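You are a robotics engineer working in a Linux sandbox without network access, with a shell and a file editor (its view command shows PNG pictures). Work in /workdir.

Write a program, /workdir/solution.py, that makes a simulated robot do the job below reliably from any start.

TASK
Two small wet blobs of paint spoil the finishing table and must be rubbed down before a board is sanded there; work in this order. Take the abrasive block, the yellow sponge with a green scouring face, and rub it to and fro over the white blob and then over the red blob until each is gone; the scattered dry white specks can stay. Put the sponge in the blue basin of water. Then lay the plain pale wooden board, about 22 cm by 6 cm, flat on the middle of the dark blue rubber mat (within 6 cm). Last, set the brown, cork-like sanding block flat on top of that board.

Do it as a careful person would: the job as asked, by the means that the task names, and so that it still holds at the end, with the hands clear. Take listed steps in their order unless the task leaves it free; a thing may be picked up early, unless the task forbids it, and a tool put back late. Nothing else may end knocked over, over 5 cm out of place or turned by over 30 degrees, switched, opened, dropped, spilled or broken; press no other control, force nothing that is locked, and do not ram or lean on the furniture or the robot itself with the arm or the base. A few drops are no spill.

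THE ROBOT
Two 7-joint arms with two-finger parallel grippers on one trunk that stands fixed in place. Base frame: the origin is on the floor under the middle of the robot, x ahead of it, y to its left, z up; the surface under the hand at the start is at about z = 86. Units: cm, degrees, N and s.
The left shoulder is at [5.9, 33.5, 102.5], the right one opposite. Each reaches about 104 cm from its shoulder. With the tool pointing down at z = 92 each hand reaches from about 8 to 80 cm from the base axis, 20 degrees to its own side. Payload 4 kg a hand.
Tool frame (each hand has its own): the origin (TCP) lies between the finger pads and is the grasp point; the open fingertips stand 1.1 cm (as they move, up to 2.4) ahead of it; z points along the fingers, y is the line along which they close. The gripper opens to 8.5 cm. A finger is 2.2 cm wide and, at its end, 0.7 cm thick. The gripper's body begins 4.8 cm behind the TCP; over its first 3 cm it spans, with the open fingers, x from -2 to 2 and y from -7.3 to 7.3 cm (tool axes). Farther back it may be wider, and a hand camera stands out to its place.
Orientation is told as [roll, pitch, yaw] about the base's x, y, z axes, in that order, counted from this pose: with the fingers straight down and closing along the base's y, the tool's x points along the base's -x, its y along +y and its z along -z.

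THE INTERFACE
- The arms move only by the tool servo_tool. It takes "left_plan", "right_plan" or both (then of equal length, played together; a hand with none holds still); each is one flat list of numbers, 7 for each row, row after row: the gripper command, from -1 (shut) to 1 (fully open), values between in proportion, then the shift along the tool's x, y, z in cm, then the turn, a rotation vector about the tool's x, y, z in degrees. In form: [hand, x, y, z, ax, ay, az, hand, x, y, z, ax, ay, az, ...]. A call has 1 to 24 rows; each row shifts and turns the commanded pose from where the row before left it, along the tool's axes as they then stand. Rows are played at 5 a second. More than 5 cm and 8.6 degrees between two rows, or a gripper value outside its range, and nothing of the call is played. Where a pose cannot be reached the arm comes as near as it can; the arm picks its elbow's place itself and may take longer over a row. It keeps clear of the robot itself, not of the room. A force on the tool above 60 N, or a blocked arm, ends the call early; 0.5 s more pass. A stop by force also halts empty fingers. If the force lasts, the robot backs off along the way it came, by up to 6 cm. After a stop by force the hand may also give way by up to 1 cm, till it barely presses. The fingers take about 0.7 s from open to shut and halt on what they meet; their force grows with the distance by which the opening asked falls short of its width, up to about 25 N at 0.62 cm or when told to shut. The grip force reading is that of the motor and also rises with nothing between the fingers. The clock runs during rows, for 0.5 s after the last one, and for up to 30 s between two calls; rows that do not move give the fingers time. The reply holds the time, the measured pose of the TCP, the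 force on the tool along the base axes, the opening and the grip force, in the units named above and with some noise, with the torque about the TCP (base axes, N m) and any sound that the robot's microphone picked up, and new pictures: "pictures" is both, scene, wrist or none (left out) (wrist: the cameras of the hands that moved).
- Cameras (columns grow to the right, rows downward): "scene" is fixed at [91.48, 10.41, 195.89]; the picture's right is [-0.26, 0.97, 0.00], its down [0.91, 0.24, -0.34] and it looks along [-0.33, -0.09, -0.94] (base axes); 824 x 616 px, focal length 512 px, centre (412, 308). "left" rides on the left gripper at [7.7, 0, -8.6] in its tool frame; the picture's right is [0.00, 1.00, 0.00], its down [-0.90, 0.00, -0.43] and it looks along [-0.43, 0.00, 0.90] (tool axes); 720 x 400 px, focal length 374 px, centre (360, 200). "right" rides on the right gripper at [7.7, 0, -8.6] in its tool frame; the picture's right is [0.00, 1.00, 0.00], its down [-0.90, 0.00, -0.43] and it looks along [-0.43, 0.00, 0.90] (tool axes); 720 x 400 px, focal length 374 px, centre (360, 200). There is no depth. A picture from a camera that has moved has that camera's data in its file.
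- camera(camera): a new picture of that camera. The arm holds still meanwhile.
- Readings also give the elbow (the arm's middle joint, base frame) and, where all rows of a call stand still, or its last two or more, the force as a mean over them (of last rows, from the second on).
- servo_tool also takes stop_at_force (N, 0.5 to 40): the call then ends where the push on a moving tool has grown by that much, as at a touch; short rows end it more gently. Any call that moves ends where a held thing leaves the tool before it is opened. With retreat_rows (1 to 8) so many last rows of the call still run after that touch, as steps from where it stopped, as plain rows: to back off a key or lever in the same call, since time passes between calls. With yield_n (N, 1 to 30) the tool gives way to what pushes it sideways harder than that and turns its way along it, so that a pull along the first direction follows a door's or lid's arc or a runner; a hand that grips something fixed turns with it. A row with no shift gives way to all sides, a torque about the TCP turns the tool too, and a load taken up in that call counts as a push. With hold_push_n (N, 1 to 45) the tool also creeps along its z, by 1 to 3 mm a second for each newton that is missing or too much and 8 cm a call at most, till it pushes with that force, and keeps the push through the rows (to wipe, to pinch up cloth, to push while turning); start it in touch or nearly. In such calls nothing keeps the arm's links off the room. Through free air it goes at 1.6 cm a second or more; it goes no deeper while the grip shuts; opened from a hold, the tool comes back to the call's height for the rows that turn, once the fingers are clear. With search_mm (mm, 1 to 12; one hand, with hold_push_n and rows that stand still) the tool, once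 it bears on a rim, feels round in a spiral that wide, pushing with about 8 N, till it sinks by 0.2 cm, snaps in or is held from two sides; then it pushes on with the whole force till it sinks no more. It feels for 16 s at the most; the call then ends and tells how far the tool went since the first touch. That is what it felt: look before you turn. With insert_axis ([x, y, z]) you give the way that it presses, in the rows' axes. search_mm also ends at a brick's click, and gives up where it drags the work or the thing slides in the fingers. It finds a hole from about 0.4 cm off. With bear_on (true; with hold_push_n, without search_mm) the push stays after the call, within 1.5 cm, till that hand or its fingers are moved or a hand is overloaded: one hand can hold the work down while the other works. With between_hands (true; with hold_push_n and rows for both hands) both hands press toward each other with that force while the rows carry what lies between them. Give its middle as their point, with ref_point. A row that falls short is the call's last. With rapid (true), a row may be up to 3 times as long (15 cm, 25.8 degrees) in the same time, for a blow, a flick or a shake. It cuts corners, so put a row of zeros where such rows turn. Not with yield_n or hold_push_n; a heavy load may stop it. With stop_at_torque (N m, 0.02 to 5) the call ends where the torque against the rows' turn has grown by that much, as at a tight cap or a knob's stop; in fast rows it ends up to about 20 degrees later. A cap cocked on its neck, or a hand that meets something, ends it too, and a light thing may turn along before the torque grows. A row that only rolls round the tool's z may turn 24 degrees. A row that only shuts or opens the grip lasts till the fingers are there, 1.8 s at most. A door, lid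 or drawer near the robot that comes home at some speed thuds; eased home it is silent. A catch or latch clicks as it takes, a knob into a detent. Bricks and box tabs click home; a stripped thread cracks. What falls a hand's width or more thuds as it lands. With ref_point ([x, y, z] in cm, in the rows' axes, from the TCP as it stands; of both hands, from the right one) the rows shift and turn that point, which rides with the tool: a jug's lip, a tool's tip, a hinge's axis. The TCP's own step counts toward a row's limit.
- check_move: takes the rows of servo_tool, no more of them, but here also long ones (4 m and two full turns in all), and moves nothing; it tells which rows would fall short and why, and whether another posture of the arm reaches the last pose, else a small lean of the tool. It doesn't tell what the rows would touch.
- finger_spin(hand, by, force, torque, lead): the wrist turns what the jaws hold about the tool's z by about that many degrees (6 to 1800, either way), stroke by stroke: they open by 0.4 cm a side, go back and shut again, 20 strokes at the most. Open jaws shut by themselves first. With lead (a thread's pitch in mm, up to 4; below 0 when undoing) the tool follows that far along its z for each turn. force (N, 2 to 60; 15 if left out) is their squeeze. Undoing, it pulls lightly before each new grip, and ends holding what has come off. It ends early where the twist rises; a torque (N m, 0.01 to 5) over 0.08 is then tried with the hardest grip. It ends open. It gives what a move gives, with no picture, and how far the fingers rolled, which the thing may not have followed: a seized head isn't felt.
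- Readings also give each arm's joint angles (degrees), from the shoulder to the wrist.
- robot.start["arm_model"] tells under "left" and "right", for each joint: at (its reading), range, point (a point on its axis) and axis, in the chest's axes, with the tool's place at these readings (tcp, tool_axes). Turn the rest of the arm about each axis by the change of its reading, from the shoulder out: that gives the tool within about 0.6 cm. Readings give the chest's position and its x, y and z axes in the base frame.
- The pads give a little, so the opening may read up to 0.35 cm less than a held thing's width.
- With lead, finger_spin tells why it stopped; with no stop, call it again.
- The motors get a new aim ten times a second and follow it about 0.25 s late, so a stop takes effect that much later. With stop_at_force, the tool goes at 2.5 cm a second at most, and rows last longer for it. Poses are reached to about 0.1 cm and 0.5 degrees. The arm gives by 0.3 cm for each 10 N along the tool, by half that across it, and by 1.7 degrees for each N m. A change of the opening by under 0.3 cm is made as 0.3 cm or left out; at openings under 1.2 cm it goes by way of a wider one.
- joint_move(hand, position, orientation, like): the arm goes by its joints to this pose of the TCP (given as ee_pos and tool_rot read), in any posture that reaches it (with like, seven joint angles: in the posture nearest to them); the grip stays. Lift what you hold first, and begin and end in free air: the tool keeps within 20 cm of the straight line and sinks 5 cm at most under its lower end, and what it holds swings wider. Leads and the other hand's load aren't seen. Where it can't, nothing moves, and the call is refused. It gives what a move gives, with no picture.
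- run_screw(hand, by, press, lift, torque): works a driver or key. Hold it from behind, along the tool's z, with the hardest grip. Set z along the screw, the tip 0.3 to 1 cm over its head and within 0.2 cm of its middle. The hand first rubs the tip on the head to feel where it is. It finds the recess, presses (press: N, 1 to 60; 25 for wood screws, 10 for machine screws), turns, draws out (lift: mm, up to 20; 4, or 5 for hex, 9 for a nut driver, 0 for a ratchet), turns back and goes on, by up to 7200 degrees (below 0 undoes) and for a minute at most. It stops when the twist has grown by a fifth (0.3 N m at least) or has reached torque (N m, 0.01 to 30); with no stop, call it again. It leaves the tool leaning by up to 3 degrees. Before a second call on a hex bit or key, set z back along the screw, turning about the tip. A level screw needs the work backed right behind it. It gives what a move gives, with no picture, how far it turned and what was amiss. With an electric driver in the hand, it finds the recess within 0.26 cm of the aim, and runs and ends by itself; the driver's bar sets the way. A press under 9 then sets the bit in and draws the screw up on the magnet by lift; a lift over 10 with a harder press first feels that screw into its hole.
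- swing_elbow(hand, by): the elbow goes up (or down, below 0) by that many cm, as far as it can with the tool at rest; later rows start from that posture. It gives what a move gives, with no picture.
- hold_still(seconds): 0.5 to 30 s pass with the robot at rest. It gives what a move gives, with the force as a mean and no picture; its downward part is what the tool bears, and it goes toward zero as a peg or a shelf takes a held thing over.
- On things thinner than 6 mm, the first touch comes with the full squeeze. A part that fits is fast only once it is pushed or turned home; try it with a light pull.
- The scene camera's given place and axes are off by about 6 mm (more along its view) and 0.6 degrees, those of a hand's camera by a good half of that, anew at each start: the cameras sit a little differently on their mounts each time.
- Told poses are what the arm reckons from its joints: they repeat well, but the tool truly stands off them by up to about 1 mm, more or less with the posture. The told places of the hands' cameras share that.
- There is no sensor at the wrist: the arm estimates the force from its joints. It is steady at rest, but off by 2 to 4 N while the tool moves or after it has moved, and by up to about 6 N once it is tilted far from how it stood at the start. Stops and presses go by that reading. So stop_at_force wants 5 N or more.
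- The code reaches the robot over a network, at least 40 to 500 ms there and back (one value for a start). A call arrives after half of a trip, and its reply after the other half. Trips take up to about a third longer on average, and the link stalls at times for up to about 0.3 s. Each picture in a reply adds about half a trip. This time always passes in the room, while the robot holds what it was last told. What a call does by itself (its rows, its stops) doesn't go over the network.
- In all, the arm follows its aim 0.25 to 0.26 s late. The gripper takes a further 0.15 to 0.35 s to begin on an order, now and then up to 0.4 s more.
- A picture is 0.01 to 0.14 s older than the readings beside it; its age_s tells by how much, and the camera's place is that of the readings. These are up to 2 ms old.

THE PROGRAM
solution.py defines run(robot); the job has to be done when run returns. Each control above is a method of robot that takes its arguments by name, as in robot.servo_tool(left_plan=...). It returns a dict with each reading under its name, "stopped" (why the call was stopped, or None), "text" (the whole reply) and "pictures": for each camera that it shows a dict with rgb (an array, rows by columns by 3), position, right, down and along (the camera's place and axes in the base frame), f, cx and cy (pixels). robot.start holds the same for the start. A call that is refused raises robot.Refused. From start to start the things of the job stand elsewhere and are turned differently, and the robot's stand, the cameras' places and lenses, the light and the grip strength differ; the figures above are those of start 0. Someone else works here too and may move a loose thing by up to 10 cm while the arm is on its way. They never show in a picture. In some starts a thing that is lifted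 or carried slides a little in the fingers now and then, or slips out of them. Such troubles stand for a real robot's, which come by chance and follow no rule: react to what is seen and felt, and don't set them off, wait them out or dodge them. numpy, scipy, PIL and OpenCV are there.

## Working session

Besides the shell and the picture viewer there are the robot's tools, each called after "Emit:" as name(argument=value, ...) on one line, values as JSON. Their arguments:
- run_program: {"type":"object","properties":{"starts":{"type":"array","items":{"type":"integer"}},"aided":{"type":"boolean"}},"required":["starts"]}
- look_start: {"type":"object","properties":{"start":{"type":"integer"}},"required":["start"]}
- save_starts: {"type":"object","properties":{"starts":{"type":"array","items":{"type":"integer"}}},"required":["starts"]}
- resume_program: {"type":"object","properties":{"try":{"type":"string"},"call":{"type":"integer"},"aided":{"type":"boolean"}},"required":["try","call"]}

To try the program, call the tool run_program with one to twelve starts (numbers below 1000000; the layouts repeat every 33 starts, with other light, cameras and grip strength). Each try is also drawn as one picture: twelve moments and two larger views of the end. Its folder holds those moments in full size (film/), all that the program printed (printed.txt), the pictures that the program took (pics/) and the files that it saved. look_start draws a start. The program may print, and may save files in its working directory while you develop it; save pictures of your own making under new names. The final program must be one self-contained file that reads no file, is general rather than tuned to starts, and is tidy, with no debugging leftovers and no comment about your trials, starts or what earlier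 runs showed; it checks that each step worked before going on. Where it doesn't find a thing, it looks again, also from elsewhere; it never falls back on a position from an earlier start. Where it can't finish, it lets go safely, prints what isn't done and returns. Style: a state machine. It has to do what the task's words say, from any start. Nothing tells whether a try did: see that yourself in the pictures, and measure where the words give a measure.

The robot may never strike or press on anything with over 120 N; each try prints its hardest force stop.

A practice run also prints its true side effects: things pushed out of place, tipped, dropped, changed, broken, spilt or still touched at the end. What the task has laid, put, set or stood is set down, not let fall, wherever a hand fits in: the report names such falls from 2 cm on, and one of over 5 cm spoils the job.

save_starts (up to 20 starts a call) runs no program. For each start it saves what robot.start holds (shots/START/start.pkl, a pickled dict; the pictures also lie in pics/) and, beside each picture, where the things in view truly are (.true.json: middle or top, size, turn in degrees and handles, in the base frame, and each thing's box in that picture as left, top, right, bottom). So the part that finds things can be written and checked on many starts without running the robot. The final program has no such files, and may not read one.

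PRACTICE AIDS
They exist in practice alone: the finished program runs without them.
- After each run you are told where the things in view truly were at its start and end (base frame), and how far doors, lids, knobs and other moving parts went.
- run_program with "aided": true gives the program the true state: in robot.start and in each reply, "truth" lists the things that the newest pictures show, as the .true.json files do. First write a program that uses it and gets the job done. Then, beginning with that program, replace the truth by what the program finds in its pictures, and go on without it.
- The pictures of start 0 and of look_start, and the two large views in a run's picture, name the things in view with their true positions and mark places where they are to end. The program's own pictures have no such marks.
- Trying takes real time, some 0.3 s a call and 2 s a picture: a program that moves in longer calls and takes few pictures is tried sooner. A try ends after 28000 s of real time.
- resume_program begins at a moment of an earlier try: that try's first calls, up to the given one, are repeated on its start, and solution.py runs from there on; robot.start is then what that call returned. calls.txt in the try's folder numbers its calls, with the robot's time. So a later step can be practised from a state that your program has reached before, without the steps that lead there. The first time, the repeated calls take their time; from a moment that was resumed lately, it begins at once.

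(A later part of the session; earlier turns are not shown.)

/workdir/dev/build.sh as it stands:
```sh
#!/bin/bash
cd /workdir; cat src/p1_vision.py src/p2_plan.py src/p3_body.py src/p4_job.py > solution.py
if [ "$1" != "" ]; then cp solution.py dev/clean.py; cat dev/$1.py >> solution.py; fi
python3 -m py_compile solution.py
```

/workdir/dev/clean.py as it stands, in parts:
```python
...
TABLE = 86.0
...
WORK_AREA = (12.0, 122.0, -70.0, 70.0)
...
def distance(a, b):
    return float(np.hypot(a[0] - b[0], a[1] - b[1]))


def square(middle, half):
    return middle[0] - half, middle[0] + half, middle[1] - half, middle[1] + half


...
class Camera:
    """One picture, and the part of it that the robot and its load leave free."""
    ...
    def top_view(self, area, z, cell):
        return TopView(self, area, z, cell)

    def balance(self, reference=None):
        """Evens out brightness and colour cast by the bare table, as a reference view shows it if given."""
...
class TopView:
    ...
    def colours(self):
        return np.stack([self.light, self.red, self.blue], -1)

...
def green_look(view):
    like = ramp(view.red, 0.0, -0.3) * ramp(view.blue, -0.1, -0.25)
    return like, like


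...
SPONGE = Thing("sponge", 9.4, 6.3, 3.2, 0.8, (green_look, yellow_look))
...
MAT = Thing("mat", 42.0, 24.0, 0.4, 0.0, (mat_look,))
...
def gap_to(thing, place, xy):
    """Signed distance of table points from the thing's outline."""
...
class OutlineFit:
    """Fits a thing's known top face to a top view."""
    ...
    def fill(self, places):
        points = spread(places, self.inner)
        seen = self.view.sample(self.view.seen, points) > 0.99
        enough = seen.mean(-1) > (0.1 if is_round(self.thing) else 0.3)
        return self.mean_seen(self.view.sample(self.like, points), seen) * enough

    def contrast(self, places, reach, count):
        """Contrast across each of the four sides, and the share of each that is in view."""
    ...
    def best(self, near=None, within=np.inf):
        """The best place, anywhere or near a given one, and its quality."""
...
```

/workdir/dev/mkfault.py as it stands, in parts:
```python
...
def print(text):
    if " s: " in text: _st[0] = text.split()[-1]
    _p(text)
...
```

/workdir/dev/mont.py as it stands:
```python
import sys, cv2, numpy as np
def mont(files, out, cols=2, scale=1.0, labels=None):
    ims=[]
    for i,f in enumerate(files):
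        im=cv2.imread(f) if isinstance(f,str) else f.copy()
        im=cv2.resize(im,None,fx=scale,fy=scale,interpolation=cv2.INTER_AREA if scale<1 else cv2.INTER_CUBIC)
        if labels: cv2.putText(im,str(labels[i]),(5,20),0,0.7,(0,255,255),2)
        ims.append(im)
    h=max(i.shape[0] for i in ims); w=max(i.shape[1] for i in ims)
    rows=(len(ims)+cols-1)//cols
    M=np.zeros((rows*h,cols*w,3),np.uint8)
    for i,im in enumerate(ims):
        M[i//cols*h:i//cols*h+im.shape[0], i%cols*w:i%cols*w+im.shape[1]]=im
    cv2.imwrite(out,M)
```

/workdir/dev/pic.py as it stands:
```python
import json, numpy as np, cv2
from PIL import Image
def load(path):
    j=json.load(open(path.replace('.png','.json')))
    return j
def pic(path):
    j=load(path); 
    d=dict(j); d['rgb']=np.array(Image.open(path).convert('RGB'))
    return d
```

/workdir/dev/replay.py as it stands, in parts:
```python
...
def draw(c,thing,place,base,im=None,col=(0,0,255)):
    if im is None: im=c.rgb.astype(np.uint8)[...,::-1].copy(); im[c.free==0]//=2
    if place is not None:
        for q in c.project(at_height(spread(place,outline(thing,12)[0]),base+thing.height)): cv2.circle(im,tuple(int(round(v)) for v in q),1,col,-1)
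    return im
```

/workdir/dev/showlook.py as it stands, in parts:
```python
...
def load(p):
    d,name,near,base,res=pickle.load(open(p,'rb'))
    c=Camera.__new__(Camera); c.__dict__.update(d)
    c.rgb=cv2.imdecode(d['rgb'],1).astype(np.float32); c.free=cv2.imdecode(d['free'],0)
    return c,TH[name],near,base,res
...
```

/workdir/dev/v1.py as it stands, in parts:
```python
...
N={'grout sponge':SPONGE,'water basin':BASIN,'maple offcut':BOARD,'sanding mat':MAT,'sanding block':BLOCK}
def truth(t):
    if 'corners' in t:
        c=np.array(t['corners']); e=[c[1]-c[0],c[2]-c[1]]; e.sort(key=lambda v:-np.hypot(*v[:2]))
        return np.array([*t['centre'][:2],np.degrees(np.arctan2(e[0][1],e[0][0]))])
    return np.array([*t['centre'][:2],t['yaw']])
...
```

```bash
cd /workdir && cat dev/dbg.py dev/fault.py dev/mkfault.py; ls runs/018_start33 | head -50; cut -c1-200 runs/018_start33/dbg.txt | head -150
```

```text
np.set_printoptions(precision=1, suppress=True, linewidth=200)
import builtins
def _log(*a):
    with open("dbg.txt", "a") as f: builtins.print(*a, file=f)
def print(text):
    _log(text)
    if " s: " not in text: builtins.print(text)
_call = Body.call
_n = [0]
def call(self, control, **arguments):
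    r = _call(self, control, **arguments); _n[0] += 1
    if r.get("stopped") and "as was asked" not in r["stopped"]:
        _log("   #%d STOP %s" % (_n[0], r["stopped"]))
    for line in r.get("text", "").splitlines():
        if "sound" in line.lower() or "heard" in line.lower(): _log("   #%d %s" % (_n[0], line))
    return r
Body.call = call
_lower = Body.lower
def lower(self, hand, z, force):
    t = _lower(self, hand, z, force)
    if t is not None: _log("   #%d touch %.2f (to %.2f)" % (_n[0], t, z))
    return t
Body.lower = lower
_open = Body.set_opening
def set_opening(self, hand, o):
    _open(self, hand, o)
    if o < 7: _log("   #%d grip %s op %.2f f %.1f at %s" % (_n[0], hand, self.reading[hand + "_opening"], self.reading[hand + "_grip_force"], self.pose[hand]))
Body.set_opening = set_opening
_spot = Job.spot
def spot(self, camera, thing, near):
    p = _spot(self, camera, thing, near)
    if p is None or distance(p, near) > 1.0: _log("   #%d %s %s: %s -> %s" % (_n[0], "hand" if camera.rgb.shape[0] == 400 else "scene", thing.name, np.array(near), p))
    return p
Job.spot = spot
_pz = []
_press = Job.press_sponge
def press(self, rub):
    p = _press(self, rub); _pz.append("%.2f/%.0f" % (p[2] - rub[2], self.body.reading[self.hand + "_wrist_force"][2])); return p
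Job.press_sponge = press
import pickle
_spot2 = Job.spot
def spot2(self, camera, thing, near, *a, **k):
    p = _spot2(self, camera, thing, near, *a, **k)
    if camera.rgb.shape[0] == 400 or p is None:
        d = dict(camera.__dict__); d["rgb"] = cv2.imencode(".png", camera.rgb.astype(np.uint8))[1]; d["free"] = cv2.imencode(".png", camera.free)[1]
        pickle.dump((d, thing.name, np.array(near), self.base_under(thing, near), p), open("look_%03d_%s.pkl" % (_n[0], thing.name[-5:].strip()), "wb"))
    return p
Job.spot = spot2
_wet = Job.wet_paint
def wet(self, colour, heading):
    p = _wet(self, colour, heading); _log("   press %s left %d" % (_pz[-1], len(p))); return p
Job.wet_paint = wet


np.set_printoptions(precision=1, suppress=True, linewidth=200)
import builtins
def _log(*a):
    with open("dbg.txt", "a") as f: builtins.print(*a, file=f)
def print(text):
    _log(text)
    if " s: " not in text: builtins.print(text)
_call = Body.call
_n = [0]
def call(self, control, **arguments):
    r = _call(self, control, **arguments); _n[0] += 1
    if r.get("stopped") and "as was asked" not in r["stopped"]:
        _log("   #%d STOP %s" % (_n[0], r["stopped"]))
    for line in r.get("text", "").splitlines():
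        if "sound" in line.lower() or "heard" in line.lower(): _log("   #%d %s" % (_n[0], line))
    return r
Body.call = call
_lower = Body.lower
def lower(self, hand, z, force):
    t = _lower(self, hand, z, force)
    if t is not None: _log("   #%d touch %.2f (to %.2f)" % (_n[0], t, z))
    return t
Body.lower = lower
_open = Body.set_opening
def set_opening(self, hand, o):
    _open(self, hand, o)
    if o < 7: _log("   #%d grip %s op %.2f f %.1f at %s" % (_n[0], hand, self.reading[hand + "_opening"], self.reading[hand + "_grip_force"], self.pose[hand]))
Body.set_opening = set_opening
_spot = Job.spot
def spot(self, camera, thing, near):
    p = _spot(self, camera, thing, near)
    if p is None or distance(p, near) > 1.0: _log("   #%d %s %s: %s -> %s" % (_n[0], "hand" if camera.rgb.shape[0] == 400 else "scene", thing.name, np.array(near), p))
    return p
Job.spot = spot
_pz = []
_press = Job.press_sponge
def press(self, rub):
    p = _press(self, rub); _pz.append("%.2f/%.0f" % (p[2] - rub[2], self.body.reading[self.hand + "_wrist_force"][2])); return p
Job.press_sponge = press
import pickle
_spot2 = Job.spot
def spot2(self, camera, thing, near, *a, **k):
    p = _spot2(self, camera, thing, near, *a, **k)
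    if camera.rgb.shape[0] == 400 or p is None:
        d = dict(camera.__dict__); d["rgb"] = cv2.imencode(".png", camera.rgb.astype(np.uint8))[1]; d["free"] = cv2.imencode(".png", camera.free)[1]
        pickle.dump((d, thing.name, np.array(near), self.base_under(thing, near), p), open("look_%03d_%s.pkl" % (_n[0], thing.name[-5:].strip()), "wb"))
    return p
Job.spot = spot2
_wet = Job.wet_paint
def wet(self, colour, heading):
    p = _wet(self, colour, heading); _log("   press %s left %d" % (_pz[-1], len(p))); return p
Job.wet_paint = wet

_cnt = Counter()
_lay = Job.lay
def lay(self, thing, end, base):
    if thing is BLOCK and base > TABLE + 1:
        _cnt[thing] += 1
        if _cnt[thing] <= 2:
            off = [0, 6.9] if _cnt[thing] == 1 else [0, 0]
            p = shifted(self.body.pose[self.hand], [off])[0]
            if _cnt[thing] == 2: p = shifted(p, [[-2, 4.2]])[0] + [0, 0, 0, 25, 0]
            self.body.glide(self.hand, p); self.body.glide(self.hand, raised(p, -1.5), pace=1)
            self.body.set_opening(self.hand, OPEN); self.body.check_load(self.hand)
    return _lay(self, thing, end, base)
Job.lay = lay
import sys
body={
'search':'''
_ft, _fb = find_thing, find_blob
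_hidden = Counter()
def find_thing(camera, thing, *a, **k):
    if not camera.is_close and thing in (BLOCK, BOARD, SPONGE) and _st[0] == {BLOCK: "take_block", BOARD: "take_board", SPONGE: "take_sponge"}[thing] and _hidden[thing] < 3:
        _hidden[thing] += 1; return None
    return _ft(camera, thing, *a, **k)
def find_blob(camera, paint, *a, **k):
    return _fb(camera, paint, *a, **k)
_st = [None]
_p = print
def print(text):
    if " s: " in text: _st[0] = text.split()[-1]
    _p(text)
_search = Job.search
def search(self, name, finder):
    r = _search(self, name, finder); print("search %s -> %s" % (name, r[0] if isinstance(r, tuple) else r)); return r
Job.search = search
''',
'back':'''
_cnt = Counter()
_sd = Job.set_down
def set_down(self, rest, opening=OPEN):
    th = self.body.load[self.hand]; _cnt[th] += 1
    if _cnt[th] <= 2:
        self.body.lower(self.hand, rest + 0.8, 6); raise Trouble("fault at " + th.name)
    return _sd(self, rest, opening)
Job.set_down = set_down
_ps = Job.press_sponge
def ps(self, rub):
    _cnt["p"] += 1
    if _cnt["p"] == 2: self.body.set_opening(self.hand, 7.5); self.body.opening[self.hand] = SPONGE_SQUEEZE
    if _cnt["p"] == 2: self.body.glide(self.hand, raised(self.body.pose[self.hand], 3))
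    return _ps(self, rub)
Job.press_sponge = ps
''',
'beside':'''
_cnt = Counter()
_lay = Job.lay
def lay(self, thing, end, base):
    if thing is BLOCK and base > TABLE + 1:
        _cnt[thing] += 1
        if _cnt[thing] <= 2:
            off = [0, 6.9] if _cnt[thing] == 1 else [0, 0]
            p = shifted(self.body.pose[self.hand], [off])[0]
            if _cnt[thing] == 2: p = shifted(p, [[-2, 4.2]])[0] + [0, 0, 0, 25, 0]
            self.body.glide(self.hand, p); self.body.glide(self.hand, raised(p, -1.5), pace=1)
            self.body.set_opening(self.hand, OPEN); self.body.check_load(self.hand)
    return _lay(self, thing, end, base)
Job.lay = lay
'''}[sys.argv[1]]
open('/workdir/dev/fault.py','w').write(open('/workdir/dev/dbg.py').read()+body)
calls.txt
dbg.txt
film
film.png
look_013_ponge.pkl
look_015_ponge.pkl
look_021_block.pkl
look_046_ponge.pkl
look_048_ponge.pkl
look_084_block.pkl
look_130_basin.pkl
look_135_basin.pkl
look_138_basin.pkl
look_149_ponge.pkl
look_188_ponge.pkl
look_189_ponge.pkl
look_193_ponge.pkl
look_226_ponge.pkl
look_227_ponge.pkl
look_231_ponge.pkl
look_264_ponge.pkl
look_265_ponge.pkl
look_267_ponge.pkl
look_271_ponge.pkl
look_295_ponge.pkl
look_328_ponge.pkl
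look_329_ponge.pkl
look_331_ponge.pkl
look_335_ponge.pkl
look_368_ponge.pkl
look_369_ponge.pkl
look_371_ponge.pkl
look_375_ponge.pkl
look_448_ponge.pkl
look_449_ponge.pkl
look_451_ponge.pkl
pics
printed.txt
solution.py
0 s: find_blobs
27 s: take_sponge
   #10 scene mat: [ 87.  -11.8 102.3] -> [ 86.9 -10.7 102.3]
   #10 scene basin: [63.7 27.4  6.4] -> [63.6 28.5 -5.6]
   #10 scene board: [ 60.1 -22.3  61. ] -> [ 60.1 -21.3  61.1]
   #10 scene sanding block: [ 34.5  -8.5 179.9] -> [34.4 -7.5 -0.1]
   #10 scene sponge: [37.3  1.9 -3.1] -> [37.3  3.  -3. ]
   #19 grip left op 3.89 f 8.9 at [ 37.1   2.9  89.2 176.1   0. ]
62 s: rub_white
   #21 scene sanding block: [34.4 -7.5 -0.1] -> None
   press 0.15/7 left 10
  trouble: the sponge has left the hand
119 s: take_sponge
   #43 scene sponge: [37.1  2.9 -3.9] -> [ 43.1  16.7 160. ]
   #52 grip left op 3.89 f 9.4 at [ 43.3  16.7  89.2 339.6   0. ]
153 s: rub_white
   press -0.10/9 left 0
   press 0.15/9 left 0
237 s: rub_red
   #84 scene sanding block: [34.3 -7.4 -0.4] -> None
   press 0.15/8 left 0
   press 0.15/7 left 4
   press -0.10/8 left 0
362 s: dunk_sponge
  trouble: fault at sponge
377 s: dunk_sponge
   #135 scene basin: [63.3 28.5 -3. ] -> None
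  trouble: fault at sponge
   #144 touch 89.60 (to 88.55)
406 s: check_sponge
   #149 scene sponge: [ 43.3  16.7 159.6] -> None
420 s: take_sponge
   #188 hand sponge: [ 90.8  34.3 165.3] -> None
   #189 scene sponge: [ 90.8  34.3 165.3] -> None
  trouble: the sponge is not to be seen where it was
522 s: take_sponge
   #193 scene sponge: [ 90.8  34.3 165.3] -> None
   #226 hand sponge: [ 90.8  34.3 165.3] -> None
   #227 scene sponge: [ 90.8  34.3 165.3] -> None
  trouble: the sponge is not to be seen where it was
626 s: take_sponge
   #231 scene sponge: [ 90.8  34.3 165.3] -> None
   #264 hand sponge: [ 90.8  34.3 165.3] -> None
   #265 scene sponge: [ 90.8  34.3 165.3] -> None
   #267 hand sponge: [ 90.8  34.3 165.3] -> [95.5 40.8  0. ]
  trouble: the sponge has been moved
734 s: take_sponge
   #271 scene sponge: [95.5 40.8  0. ] -> None
  trouble: no arm reaches
802 s: take_sponge
   #295 scene sponge: [97.  35.7 81.9] -> None
   #328 hand sponge: [ 91.1  34.2 170.6] -> None
   #329 scene sponge: [ 91.1  34.2 170.6] -> None
   #331 hand sponge: [ 91.1  34.2 170.6] -> [95.4 40.9  0.2]
  trouble: the sponge has been moved
904 s: take_sponge
   #335 scene sponge: [95.4 40.9  0.2] -> None
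   #368 hand sponge: [ 90.8  34.3 -14.1] -> None
   #369 scene sponge: [ 90.8  34.3 -14.1] -> None
   #371 hand sponge: [ 90.8  34.3 -14.1] -> [ 95.5  40.8 180.1]
  trouble: the sponge has been moved
1014 s: take_sponge
   #375 scene sponge: [ 95.5  40.8 180.1] -> None
  trouble: the sponge is not to be seen
1126 s: take_sponge
   #448 hand sponge: [ 90.8  34.3 165.8] -> None
   #449 scene sponge: [ 90.8  34.3 165.8] -> None
   #451 hand sponge: [ 90.8  34.3 165.8] -> [ 95.4  40.8 180.2]
  trouble: the sponge has been moved
Not done: put the sponge in the basin; lay the board on the mat; set the sanding block on the board
```

```bash
cd /workdir && cat dev/showlook.py; cut -c1-200 runs/019_start57/dbg.txt | tail -70; ls runs/019_start57
```

```text
from replay import *
TH={t.name:t for t in (SPONGE,BASIN,BOARD,MAT,BLOCK)}
def load(p):
    d,name,near,base,res=pickle.load(open(p,'rb'))
    c=Camera.__new__(Camera); c.__dict__.update(d)
    c.rgb=cv2.imdecode(d['rgb'],1).astype(np.float32); c.free=cv2.imdecode(d['free'],0)
    return c,TH[name],near,base,res
if __name__=='__main__':
    ims=[]
    for p in sys.argv[1:]:
        c,th,near,base,res=load(p)
        im=draw(c,th,near,base,col=(255,0,0)); im=draw(c,th,res,base,im); ims.append(cv2.resize(im,(720,int(720*im.shape[0]/im.shape[1])))[:400])
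    mont(ims,'view/a.png',2,1.0)
0 s: find_blobs
25 s: take_sponge
   #9 scene mat: [ 98.3 -22.5  81.7] -> [ 96.6 -22.6  81.5]
   #9 scene basin: [65.3 23.3  8.4] -> [63.8 23.2 12.5]
   #9 scene board: [71.8 -8.2 84.2] -> [70.3 -8.2 84.5]
   #9 scene sanding block: [ 37.6 -10.9  99.4] -> [ 36.2 -10.9  99.3]
   #9 scene sponge: [32.1  5.2 -9.4] -> [ 30.6   5.1 170.8]
   #18 grip left op 3.88 f 8.6 at [ 29.6   5.1  89.3 350.8  12. ]
56 s: rub_white
   press 0.15/5 left 0
   press 0.15/5 left 0
132 s: rub_red
   #48 scene sanding block: [ 36.1 -10.9  98.7] -> None
   press 0.15/6 left 0
   press 0.15/5 left 0
208 s: dunk_sponge
   #82 touch 90.56 (to 89.14)
227 s: check_sponge
   #89 scene basin: [62.9 23.  -0.2] -> [63.9 23.2 -5.9]
   #89 scene sponge: [ 29.8   5.1 170.8] -> None
234 s: take_board
   #97 touch 87.54 (to 86.89)
   #99 grip right op 6.40 f 36.6 at [70.  -8.4 88.1 84.  48. ]
264 s: lay_board
   #105 touch 88.49 (to 87.04)
278 s: check_board
284 s: take_block
   #121 grip right op 6.19 f 36.2 at [ 35.8 -11.1  88.5  99.   48. ]
312 s: set_block
  trouble: the sanding block has left the hand
327 s: check_board
   #134 scene sanding block: [ 35.7 -10.6  99. ] -> None
334 s: take_block
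   #144 grip right op 6.19 f 37.0 at [ 93.9 -16.3  88.9  24.2  48. ]
360 s: set_block
  trouble: the sanding block has left the hand
372 s: check_board
   #157 scene sanding block: [ 94.3 -16.2  24.2] -> [ 93.3 -18.1  30.9]
378 s: take_block
   #158 scene mat: [ 96.8 -22.6  81.6] -> None
  trouble: the mat is not to be seen
456 s: take_block
   #237 grip right op 6.83 f 36.4 at [ 93.2 -18.1  88.9  33.3  48. ]
552 s: set_block
   #239 scene board: [ 97.4 -23.   24.4] -> None
   #244 touch 91.98 (to 89.23)
569 s: check_block
The job is done.
calls.txt
dbg.txt
film
film.png
look_012_ponge.pkl
look_014_ponge.pkl
look_048_block.pkl
look_079_basin.pkl
look_089_ponge.pkl
look_093_board.pkl
look_095_board.pkl
look_115_block.pkl
look_117_block.pkl
look_126_board.pkl
look_134_block.pkl
look_138_block.pkl
look_140_block.pkl
look_149_board.pkl
look_158_mat.pkl
look_231_block.pkl
look_233_block.pkl
look_239_board.pkl
look_242_board.pkl
pics
printed.txt
solution.py
```

```bash
cd /workdir && dev/build.sh && cd dev && cat replay.py && python3 showlook.py ../runs/018_start33/look_149_ponge.pkl ../runs/018_start33/look_188_ponge.pkl ../runs/019_start57/look_158_mat.pkl ../runs/019_start57/look_239_board.pkl; ls ../view ../runs/018_start33/pics | head -40
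```

```text
import sys,glob,re,pickle,json; sys.path.insert(0,'/workdir/dev')
exec(open('/workdir/src/p1_vision.py').read()+open('/workdir/src/p2_plan.py').read()+open('/workdir/src/p3_body.py').read())
from pic import pic
from mont import mont
np.set_printoptions(precision=2,suppress=True,linewidth=200)
def ref_of(run):
    c=Camera(pic(sorted(glob.glob(run+'/pics/*_scene.png'))[1])); return c.balance()
def handcam(path,ref,half=4.25):
    c=Camera(pic(path))
    right,down,along=c.frame
    x=-0.9*down-0.43*along; z=-0.43*down+0.9*along; x/=np.linalg.norm(x); z/=np.linalg.norm(z)
    tool=np.stack([x,right,z],1); position=c.position-tool@[7.7,0,-8.6]
    finger = np.concatenate([lattice([-1.5, 1.5], [half - 0.5, half + 1.3], [tip_reach(2 * half) + 0.4]), lattice([-2.4, 2.4], [half - 0.5, 8.0], [-3.0, -5.0])])
    for side in (-1,1): c.hide(position + (finger * [1, side, 1]) @ tool.T)
    c.balance(ref); return c
def draw(c,thing,place,base,im=None,col=(0,0,255)):
    if im is None: im=c.rgb.astype(np.uint8)[...,::-1].copy(); im[c.free==0]//=2
    if place is not None:
        for q in c.project(at_height(spread(place,outline(thing,12)[0]),base+thing.height)): cv2.circle(im,tuple(int(round(v)) for v in q),1,col,-1)
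    return im
../runs/018_start33/pics:
000_left.json
000_left.png
000_right.json
000_right.png
000_scene.json
000_scene.png
006_scene.json
006_scene.png
011_left.json
011_left.png
015_scene.json
015_scene.png
020_left.json
020_left.png
023_left.json
023_left.png
030_scene.json
030_scene.png
052_left.json
052_left.png
061_scene.json
061_scene.png
065_left.json
065_left.png
067_left.json
067_left.png
074_scene.json
074_scene.png
093_left.json
093_left.png
110_left.json
110_left.png
111_scene.json
111_scene.png
127_left.json
127_left.png
142_left.json
142_left.png
160_left.json
```

View /workdir/view/a.png

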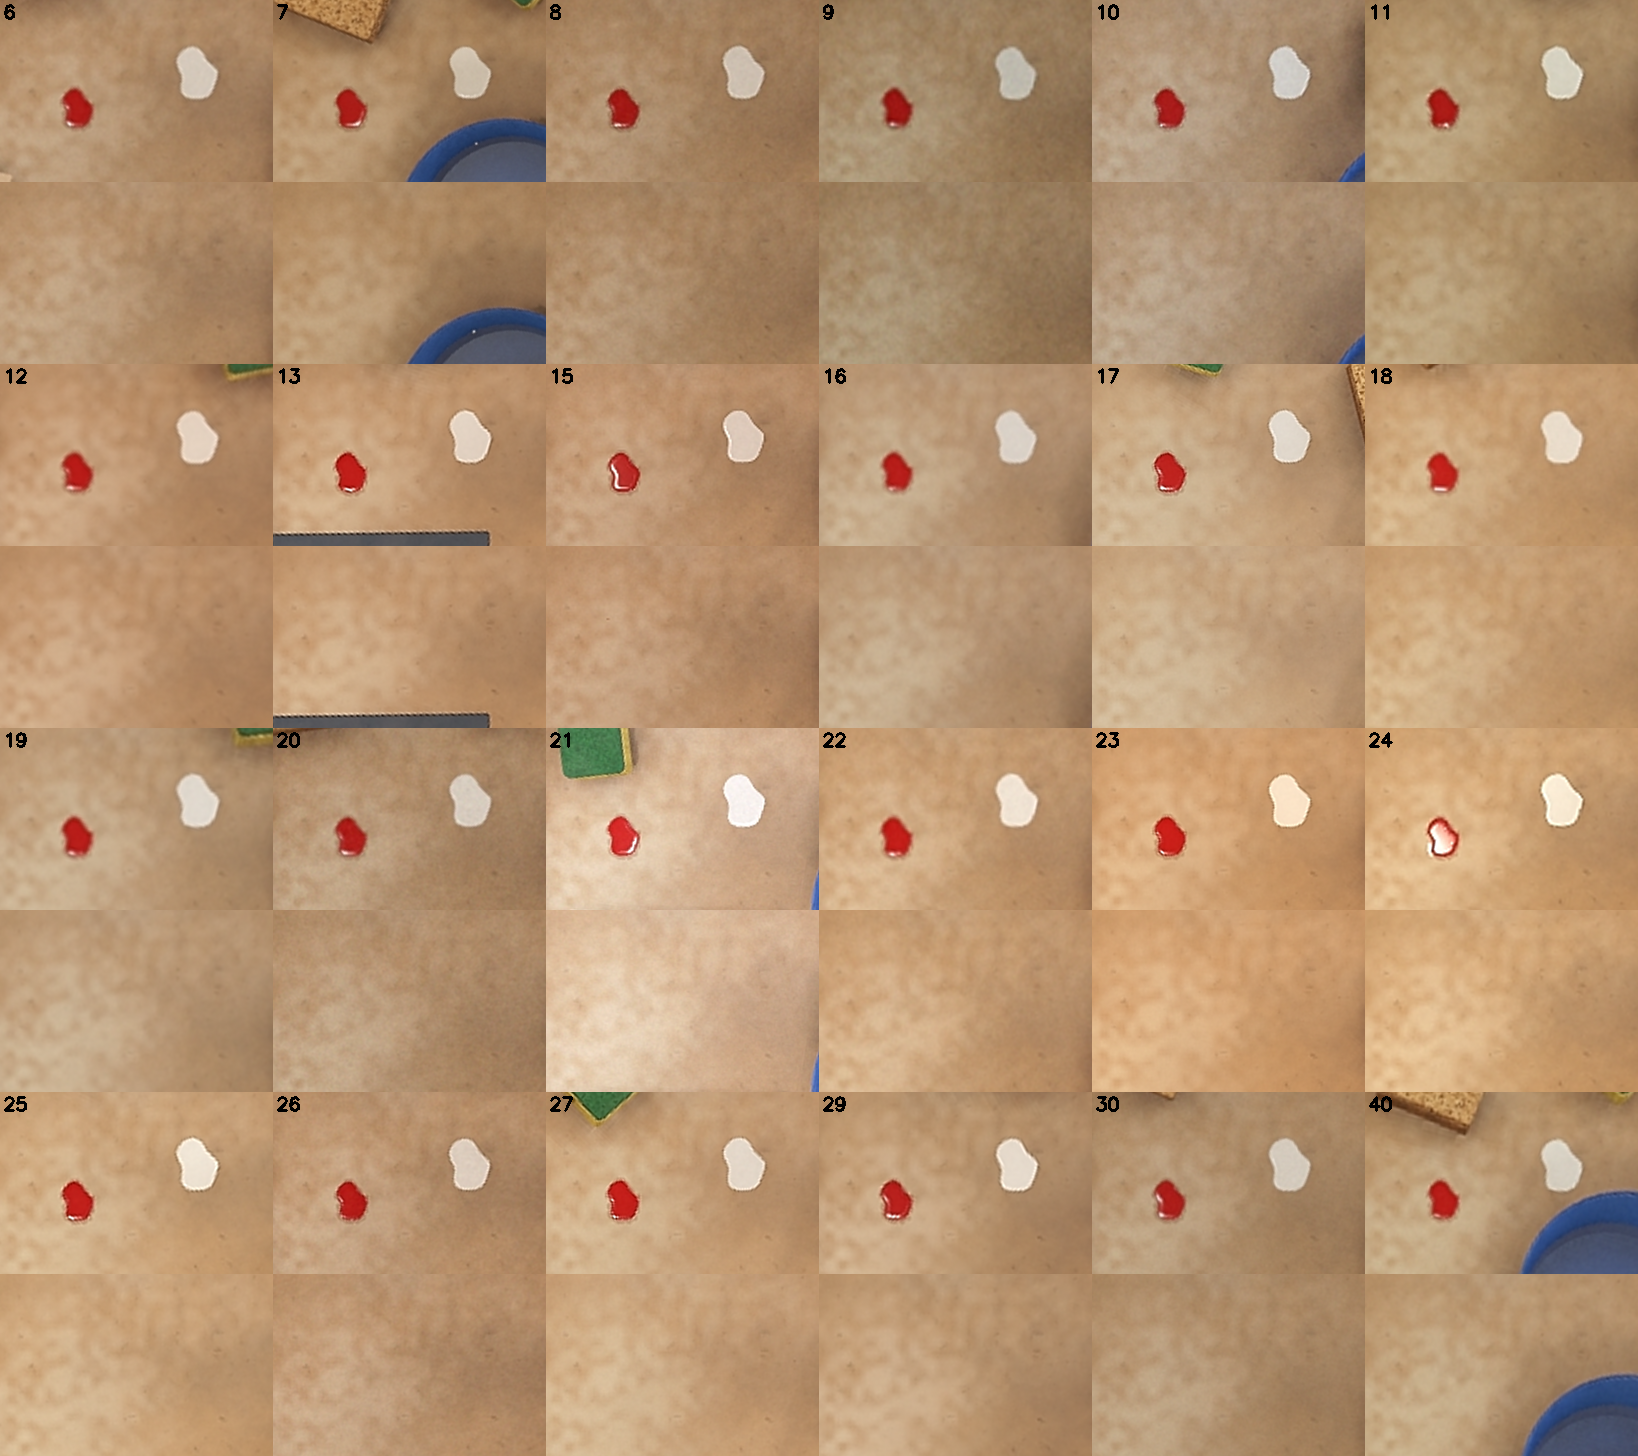

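```bash
cd /workdir && python3 dev/showlook.py runs/018_start33/look_149_ponge.pkl runs/018_start33/look_188_ponge.pkl runs/019_start57/look_158_mat.pkl runs/019_start57/look_239_board.pkl; ls -la view/a.png
```

```text
-rw-r--r-- 1 agent agent 1656980 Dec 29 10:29 view/a.png
```

View /workdir/view/a.png

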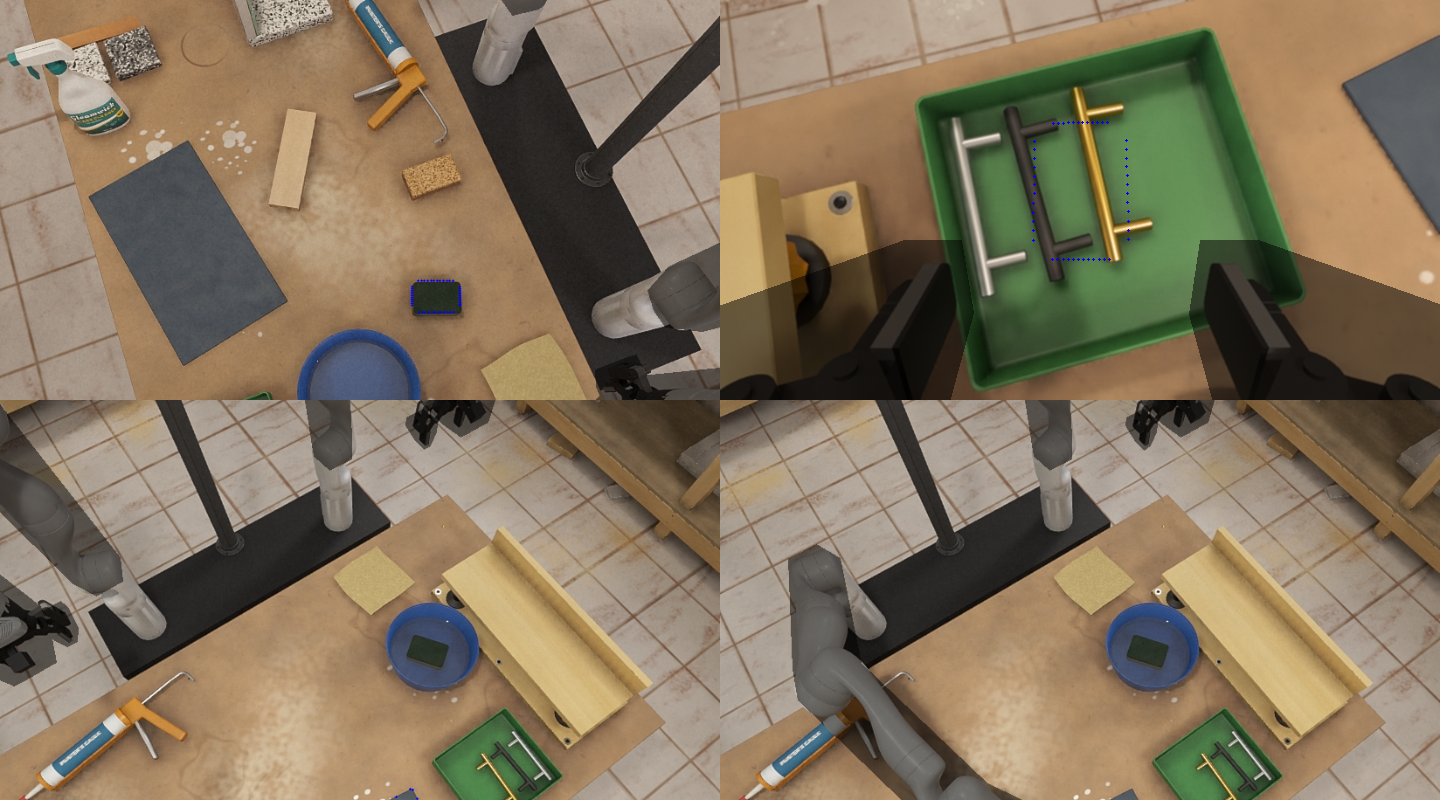

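```bash
cd /workdir && cat > dev/t13.py <<'E'
from showlook import *
c,th,near,base,res=load('runs/018_start33/look_149_ponge.pkl')
v=c.top_view(square(near,8),TABLE+3.2,0.15)
ins=gap_to(SPONGE,near,v.xy)<-1
print('wet',np.percentile(v.colours()[ins],[5,50,95],axis=0))
f=OutlineFit(v,SPONGE,green_look); print(f.best(near,3))
c,th,near,base,res=load('runs/018_start33/look_013_ponge.pkl')
v=c.top_view(square(near,8),TABLE+3.2,0.15)
ins=gap_to(SPONGE,res,v.xy)<-1
print('dry',np.percentile(v.colours()[ins],[5,50,95],axis=0))
c,th,near,base,res=load('runs/018_start33/look_188_ponge.pkl')
v=c.top_view(square(near,12),TABLE+3.2,0.15)
ins=green_look(v)[0]>0.5
print('tray',np.percentile(v.colours()[ins],[5,50,95],axis=0))
c,th,near,base,res=load('runs/019_start57/look_158_mat.pkl')
cv2.imwrite('view/a.png',draw(c,th,near,base))
v=c.top_view(square(near,30),TABLE+.4,0.4)
f=OutlineFit(v,MAT,mat_look); p,q=f.best(near,3); print(p,q,f.fill(p[None]),f.contrast(p[None],1.0,12))
E
python3 dev/t13.py
```

```text
wet [[ 3.91 -0.22 -0.36]
 [ 3.98 -0.16 -0.3 ]
 [ 4.06 -0.1  -0.25]]
(array([ 43.46,  17.02, 160.49]), 0.3027146771318897)
dry [[ 4.52 -0.52 -0.54]
 [ 4.6  -0.47 -0.51]
 [ 4.66 -0.39 -0.47]]
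tray [[ 4.03 -0.6  -0.69]
 [ 4.56 -0.34 -0.48]
 [ 4.93 -0.23 -0.39]]Traceback (most recent call last):
  File "/workdir/dev/t13.py", line 18, in <module>
    f=OutlineFit(v,MAT,mat_look); p,q=f.best(near,3); print(p,q,f.fill(p[None]),f.contrast(p[None],1.0,12))
                                                                       ~^^^^^^
TypeError: 'NoneType' object is not subscriptable
```

View /workdir/view/a.png

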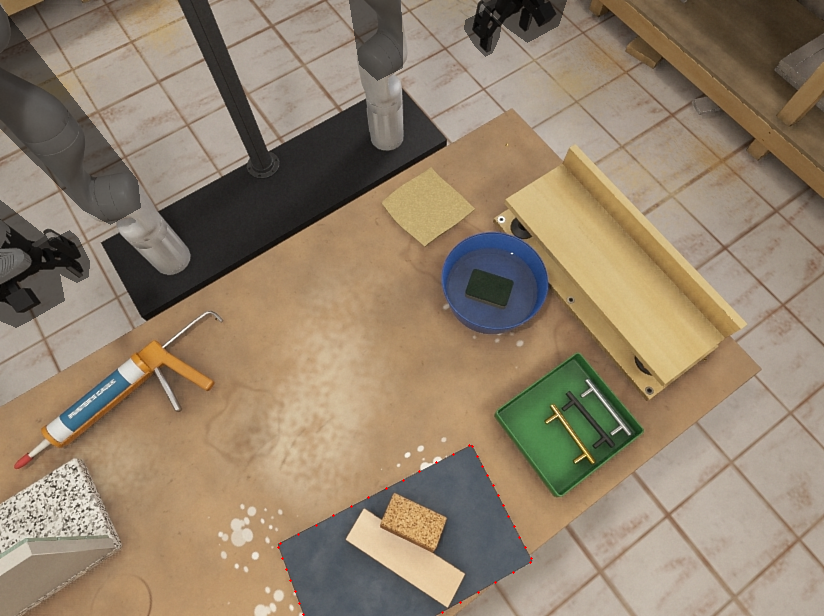

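```bash
cd /workdir && ls runs | tail -12; cut -c1-160 runs/017_start32/dbg.txt | head -60; ls runs/017_start32/pics | grep png | tr '\n' ' '; cat dev/v1.py dev/base.py
```

```text
015_start26
015_start27
015_start29
015_start30
015_start40
016_start31
016_start61
017_start32
017_start47
018_start33
019_start34
019_start57
0 s: find_blobs
27 s: take_sponge
   #9 scene mat: [ 85.3 -13.6  84.1] -> [ 86.8 -12.8  84.4]
   #9 scene basin: [54.8 29.5 -4.4] -> [56.3 30.2 -5.5]
   #9 scene board: [ 56.9 -29.3 101.9] -> [ 58.4 -28.6 102.1]
   #9 scene sanding block: [ 24.2 -14.5  14.4] -> [ 25.7 -13.9  14.8]
   #9 scene sponge: [24.8  4.2  6.7] -> None
search sponge -> [26.8  3.3 15.1]
   #17 hand sponge: [26.8  3.3 15.1] -> [27.5  4.1  7.7]
   #23 grip left op 3.81 f 9.2 at [27.3  4.  89.2  7.3  0. ]
72 s: rub_white
   press -0.10/7 left 0
   press -0.10/7 left 0
160 s: rub_red
   press -0.30/7 left 0
   press 0.15/7 left 0
244 s: dunk_sponge
   #92 hand basin: [56.3 30.2 -4. ] -> [57.5 30.2 -2.5]
   #95 touch 90.26 (to 88.95)
265 s: check_sponge
   #102 scene basin: [57.5 30.2 -2.5] -> [56.3 30.2  1.8]
   #102 scene sponge: [27.3  4.   7.3] -> None
272 s: take_board
   #103 scene board: [ 58.4 -28.6 102. ] -> None
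search board -> [ 22.2 -31.4  78.3]
   #111 hand board: [ 22.2 -31.4  78.3] -> None
   #112 scene board: [ 22.2 -31.4  78.3] -> [ 23.9 -30.9  79.6]
   #114 hand board: [ 23.9 -30.9  79.6] -> None
   #115 scene board: [ 23.9 -30.9  79.6] -> None
  trouble: the board is not to be seen where it was
315 s: take_board
   #119 scene board: [ 23.9 -30.9  79.6] -> [ 22.7 -29.6  89. ]
   #122 hand board: [ 22.7 -29.6  89. ] -> None
   #125 hand board: [ 22.7 -29.5  88.6] -> None
   #128 touch 89.94 (to 86.87)
   #129 touch 88.48 (to 86.87)
  trouble: a finger met something above the table
359 s: take_board
   #136 hand board: [ 22.8 -29.7  88.4] -> None
   #139 hand board: [ 23.  -30.2  86.8] -> None
   #140 scene board: [ 23.  -30.2  86.8] -> None
  trouble: the board is not to be seen where it was
398 s: take_board
   #147 hand board: [ 22.8 -29.7  88.3] -> None
   #148 scene board: [ 22.8 -29.7  88.3] -> [ 20.4 -15.4  13.8]
  trouble: the board has been moved
436 s: take_board
   #152 scene board: [ 20.4 -15.4  13.8] -> None
   #155 hand board: [ 58.4 -28.6 101.9] -> [ 58.8 -29.6 102.4]
   #159 touch 87.61 (to 86.89)
   #161 grip left op 6.41 f 44.5 at [ 58.7 -29.3  88.2 282.4  48. ]
485 s: lay_board
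   #167 touch 88.62 (to 87.04)
500 s: check_board
506 s: take_block
   #174 scene sanding block: [ 25.7 -14.   14.7] -> None
search sanding block -> [ 25.9 -15.5  14.5]
   #182 hand sanding block: [ 25.9 -15.5  14.5] -> [ 25.8 -14.2  13.5]
   #188 grip left op 6.19 f 44.5 at [ 26.2 -14.1  88.5 194.6  48. ]
550 s: set_block
000_left.png 000_right.png 000_scene.png 005_scene.png 010_right.png 014_scene.png 018_left.png 026_left.png 029_left.png 036_scene.png 059_left.png 079_left.png 080_scene.png 102_left.png 118_left.png 119_scene.png 122_left.png 133_scene.png 134_scene.png 137_left.png 143_left.png 144_scene.png 146_left.png 147_scene.png 151_scene.png 155_left.png 156_scene.png 158_left.png 159_scene.png 166_scene.png 170_left.png 171_scene.png 173_left.png 174_scene.png 178_scene.png 182_right.png 183_scene.png 187_scene.png 190_left.png 192_left.png 199_scene.png 202_scene.png 209_scene.png 210_scene.png 213_left.png 219_left.png 221_left.png 227_scene.png 233_scene.png 234_scene.png 237_left.png 239_left.png 245_scene.png 249_left.png 257_scene.png import pickle,json,time,sys
exec(open('src/p1_vision.py').read())
np.set_printoptions(precision=2,suppress=True,linewidth=200)
N={'grout sponge':SPONGE,'water basin':BASIN,'maple offcut':BOARD,'sanding mat':MAT,'sanding block':BLOCK}
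def truth(t):
    if 'corners' in t:
        c=np.array(t['corners']); e=[c[1]-c[0],c[2]-c[1]]; e.sort(key=lambda v:-np.hypot(*v[:2]))
        return np.array([*t['centre'][:2],np.degrees(np.arctan2(e[0][1],e[0][0]))])
    return np.array([*t['centre'][:2],t['yaw']])
if __name__=='__main__':
  for i in range(int(sys.argv[1]),int(sys.argv[2])):
    s=pickle.load(open(f'shots/{i}/start.pkl','rb'))
    T={t['name']:t for t in json.load(open(f'shots/{i}/pics/000_scene.true.json'))['things']}
    cam=Camera(s['pictures']['scene']); cam.balance(); out=f'{i:2d}'; t0=time.time()
    for n,th in N.items():
        v=cam.top_view(WORK_AREA,TABLE+th.height,0.25 if th.width<10 else 0.4)
        p,q=OutlineFit(v,th,th.looks[0]).best(); tr=truth(T[n])
        out+=f' | {th.name[-5:]} q{q:.2f} '+('none' if p is None else f'{distance(p,tr):4.1f} {wrap(p[2]-tr[2],180)*(th is not BASIN):3.0f}')
    print(out,[find_blob(cam,p) is not None for p in PAINTS.values()],'%.1fs'%(time.time()-t0))
import numpy as np, cv2, time
from scipy.spatial.transform import Rotation as Rot
np.set_printoptions(precision=2,suppress=True,linewidth=200)
R0=np.diag([-1.,1,-1])
def pose(r,h): return np.array(r[h+'_ee_pos'],float), Rot.from_euler('xyz',r[h+'_tool_rot'],degrees=True).as_matrix()@R0
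def tool(heading,tilt=0):
    # camera side faces `heading`; fingers lean toward heading by tilt
    return Rot.from_euler('z',heading+180,degrees=True).as_matrix()@Rot.from_euler('y',tilt,degrees=True).as_matrix()@R0
def rows(p0,Ra,way,g,step=4.0,turn=8.0):
    out=[];p,R=p0,Ra
    for p1,R1 in way:
        p1=np.array(p1,float)
        rv=Rot.from_matrix(R.T@R1).as_rotvec(degrees=True)
        n=max(1,int(np.ceil(max(np.linalg.norm(p1-p)/step,np.linalg.norm(rv)/turn))))
        d=(p1-p)/n; dR=Rot.from_rotvec(rv/n,degrees=True).as_matrix()
        for i in range(n):
            out.append([g,*(R.T@d),*(rv/n)]); R=R@dR
        p=p1
    return out
class A:
    def __init__(s,robot): s.rb=robot; s.r=robot.start; s.g={'left':1,'right':1}
    def show(s,h,tag=''):
        r=s.r; print(tag,'t',r['t'],r[h+'_ee_pos'],r[h+'_tool_rot'],'F',r[h+'_wrist_force'],'op',r[h+'_opening'],r[h+'_grip_force'],'q',r[h+'_joint angles'],'el',r[h+'_elbow'],r['stopped'])
    def play(s,h,rw,pictures=None,**k):
        for i in range(0,len(rw),24):
            kk=dict(k)
            if pictures and i+24>=len(rw): kk['pictures']=pictures
            s.r=s.rb.servo_tool(**{h+'_plan':[float(x) for r in rw[i:i+24] for x in r]},**kk)
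            if s.r['stopped']: break
        return s.r
    def move(s,h,way,step=4.0,turn=8.0,**k):
        return s.play(h,rows(*pose(s.r,h),way,s.g[h],step,turn),**k)
    def grip(s,h,g,n=1,**k):
        s.g[h]=g; return s.play(h,[[g,0,0,0,0,0,0]]*n,**k)
def backproj(c,uv,z):
    uv=np.asarray(uv,float)
    d=c['along']+((uv[...,0:1]-c['cx'])*c['right']+(uv[...,1:2]-c['cy'])*c['down'])/c['f']
    return c['position']+d*((z-c['position'][2])/d[...,2:3])
```

```bash
cd /workdir && cat > dev/v5.py <<'E'
import sys; sys.path.insert(0,'dev')
from v1 import *
from multiprocessing import Pool
def one(i):
    s=pickle.load(open(f'shots/{i}/start.pkl','rb'))
    T={t['name']:t for t in json.load(open(f'shots/{i}/pics/000_scene.true.json'))['things']}
    cam=Camera(s['pictures']['scene']); cam.balance(); out=f'{i:2d}'
    for n,th in N.items():
        tr=truth(T[n]); out+=f' | {th.name[-5:]}'
        for look in th.looks:
            v=cam.top_view(WORK_AREA,TABLE+th.height,0.25 if th.width<10 else 0.4)
            p,q=OutlineFit(v,th,look).best(); ok=p is not None and distance(p,tr)<4
            v.seen&=gap_to(th,tr,v.xy)>2
            p2,q2=OutlineFit(v,th,look).best()
            out+=f' {q if ok else -q:.2f}/{q2:.2f}'
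            if q2>0.4: out+=f'({p2[0]:.0f},{p2[1]:.0f})'
    return out
if __name__=='__main__':
    cv2.setNumThreads(1)
    for o in Pool(4).imap(one,range(int(sys.argv[1]),int(sys.argv[2]))): print(o)
E
nproc; time python3 dev/v5.py 0 40
```

```text
2
 0 | ponge 0.89/0.40 -0.00/0.00 | basin 0.84/0.00 | board 1.00/0.50(67,41) | mat 0.87/0.00 | block 0.72/0.10
 1 | ponge 0.83/0.36 0.00/0.00 | basin 0.85/0.00 | board 0.99/0.61(64,31) | mat 0.86/0.00 | block 0.81/0.23
 2 | ponge 0.88/0.53(85,35) -0.06/0.06 | basin 0.87/0.00 | board 0.99/0.67(69,35) | mat 0.84/0.05 | block 0.76/0.39
 3 | ponge 0.87/0.39 -0.00/0.00 | basin 0.87/0.00 | board 1.00/0.59(44,53) | mat 0.77/0.00 | block 0.85/0.20
 4 | ponge 0.88/0.40(100,31) -0.00/-0.00 | basin 0.84/0.00 | board 0.99/0.61(28,15) | mat 0.86/0.02 | block 0.82/0.15
 5 | ponge 0.87/0.40 -0.00/0.00 | basin 0.86/0.00 | board 1.00/0.47(44,54) | mat 0.78/0.00 | block 0.81/0.20
 6 | ponge 0.88/0.35 -0.00/0.00 | basin 0.87/0.00 | board 0.99/0.61(72,-33) | mat 0.80/0.01 | block 0.81/0.17
 7 | ponge 0.88/0.34 -0.00/0.00 | basin 0.85/0.00 | board 1.00/0.48(70,29) | mat 0.85/0.05 | block 0.83/0.17
 8 | ponge 0.41/0.40 -0.00/0.00 | basin 0.85/0.00 | board 1.00/0.50(77,-36) | mat 0.82/0.00 | block 0.81/0.13
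 9 | ponge 0.87/0.39 -0.00/0.00 | basin 0.87/0.00 | board 1.00/0.52(45,42) | mat 0.84/0.02 | block 0.71/0.18
10 | ponge 0.89/0.41(95,36) -0.00/0.00 | basin 0.86/0.00 | board 0.98/0.56(24,14) | mat 0.85/0.00 | block 0.85/0.20
11 | ponge 0.88/0.39 -0.00/0.00 | basin 0.81/0.00 | board 0.99/0.50(68,-33) | mat 0.86/0.02 | block 0.71/0.19
12 | ponge 0.87/0.35 -0.00/0.00 | basin 0.85/0.00 | board 1.00/0.51(46,46) | mat 0.80/0.02 | block 0.88/0.24
13 | ponge 0.88/0.40 -0.00/0.00 | basin 0.81/0.00 | board 1.00/0.55(50,40) | mat 0.86/0.00 | block 0.74/0.13
14 | ponge 0.88/0.40 -0.01/0.01 | basin 0.78/0.00 | board 0.99/0.63(33,-5) | mat 0.88/0.00 | block 0.57/0.29
15 | ponge 0.89/0.42(99,30) -0.00/0.00 | basin 0.80/0.00 | board 1.00/0.63(76,27) | mat 0.86/0.00 | block 0.76/0.08
16 | ponge 0.87/0.34 -0.00/0.00 | basin 0.86/0.00 | board 0.99/0.55(25,-32) | mat 0.84/0.00 | block 0.81/0.12
17 | ponge 0.89/0.41(100,35) -0.00/0.00 | basin 0.79/0.00 | board 1.00/0.54(29,9) | mat 0.80/0.00 | block 0.73/0.19
18 | ponge -0.42/0.42(94,36) -0.01/0.01 | basin 0.83/0.00 | board 1.00/0.52(22,5) | mat 0.83/-0.00 | block 0.71/0.14
19 | ponge 0.88/0.39 -0.00/0.00 | basin 0.85/0.00 | board 1.00/0.53(43,41) | mat 0.87/0.00 | block 0.88/0.09
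20 | ponge 0.88/0.39 -0.00/0.00 | basin 0.84/0.00 | board 1.00/0.60(47,68) | mat 0.79/0.00 | block 0.81/0.19
21 | ponge 0.89/0.37 -0.00/0.00 | basin 0.87/0.00 | board 0.96/0.57(76,16) | mat 0.86/0.10 | block 0.84/0.43(26,-14)
22 | ponge 0.87/0.40(95,30) -0.00/0.00 | basin 0.86/0.00 | board 1.00/0.58(95,-47) | mat 0.87/0.00 | block 0.76/0.11
23 | ponge 0.88/0.39 -0.00/0.00 | basin 0.87/0.00 | board 1.00/0.55(45,51) | mat 0.78/0.00 | block 0.80/0.20
24 | ponge 0.58/0.36 -0.00/0.00 | basin 0.82/0.00 | board 1.00/0.65(113,-69) | mat 0.84/0.00 | block 0.62/0.17
25 | ponge 0.87/0.41(100,36) -0.00/0.00 | basin 0.85/0.00 | board 0.99/0.56(77,32) | mat 0.82/0.02 | block 0.74/0.19
26 | ponge 0.88/0.34 -0.00/0.00 | basin 0.87/0.00 | board 0.99/0.53(85,-42) | mat 0.81/0.01 | block 0.83/0.27
27 | ponge 0.89/0.40 -0.00/0.00 | basin 0.84/0.00 | board 0.98/0.60(76,32) | mat 0.81/0.00 | block 0.86/0.14
28 | ponge 0.88/0.38 -0.00/0.00 | basin 0.79/0.00 | board 1.00/0.53(34,10) | mat 0.56/0.01 | block 0.88/0.22
29 | ponge 0.88/0.40(95,26) -0.00/0.00 | basin 0.81/0.00 | board 1.00/0.55(78,-44) | mat 0.86/0.00 | block 0.75/0.17
30 | ponge 0.88/0.39 -0.00/0.00 | basin 0.85/0.00 | board 0.53/0.47(49,56) | mat 0.87/0.00 | block 0.68/0.35
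31 | ponge 0.88/0.42(96,35) -0.00/0.00 | basin 0.85/0.00 | board 1.00/0.49(89,-45) | mat 0.83/0.00 | block 0.73/0.16
32 | ponge 0.89/0.39 -0.00/0.00 | basin 0.77/0.00 | board 1.00/0.37 | mat 0.85/0.00 | block -0.65/0.13
33 | ponge 0.88/0.35 -0.00/0.00 | basin 0.88/0.00 | board 1.00/0.53(29,-1) | mat 0.83/0.01 | block 0.83/0.15
34 | ponge 0.74/0.37 -0.00/0.00 | basin 0.82/0.00 | board 0.99/0.64(64,33) | mat 0.85/0.00 | block 0.83/0.21
35 | ponge 0.88/0.34 -0.00/0.00 | basin 0.87/0.00 | board 0.94/0.52(70,36) | mat 0.82/0.00 | block 0.86/0.19
36 | ponge 0.87/0.39 -0.00/0.00 | basin 0.86/0.00 | board 1.00/0.61(45,54) | mat 0.78/0.00 | block 0.79/0.20
37 | ponge 0.88/0.35 -0.00/0.00 | basin 0.83/0.00 | board 1.00/0.54(51,44) | mat 0.80/0.00 | block 0.70/0.15
38 | ponge 0.52/0.41(94,34) -0.00/0.00 | basin 0.82/0.00 | board 1.00/0.49(72,-29) | mat 0.81/0.00 | block 0.72/0.17
39 | ponge 0.88/0.40 -0.00/0.00 | basin 0.87/0.00 | board 0.98/0.55(99,-45) | mat 0.84/0.01 | block 0.84/0.20
real	1m45.511s
user	3m16.192s
sys	0m11.741s
```

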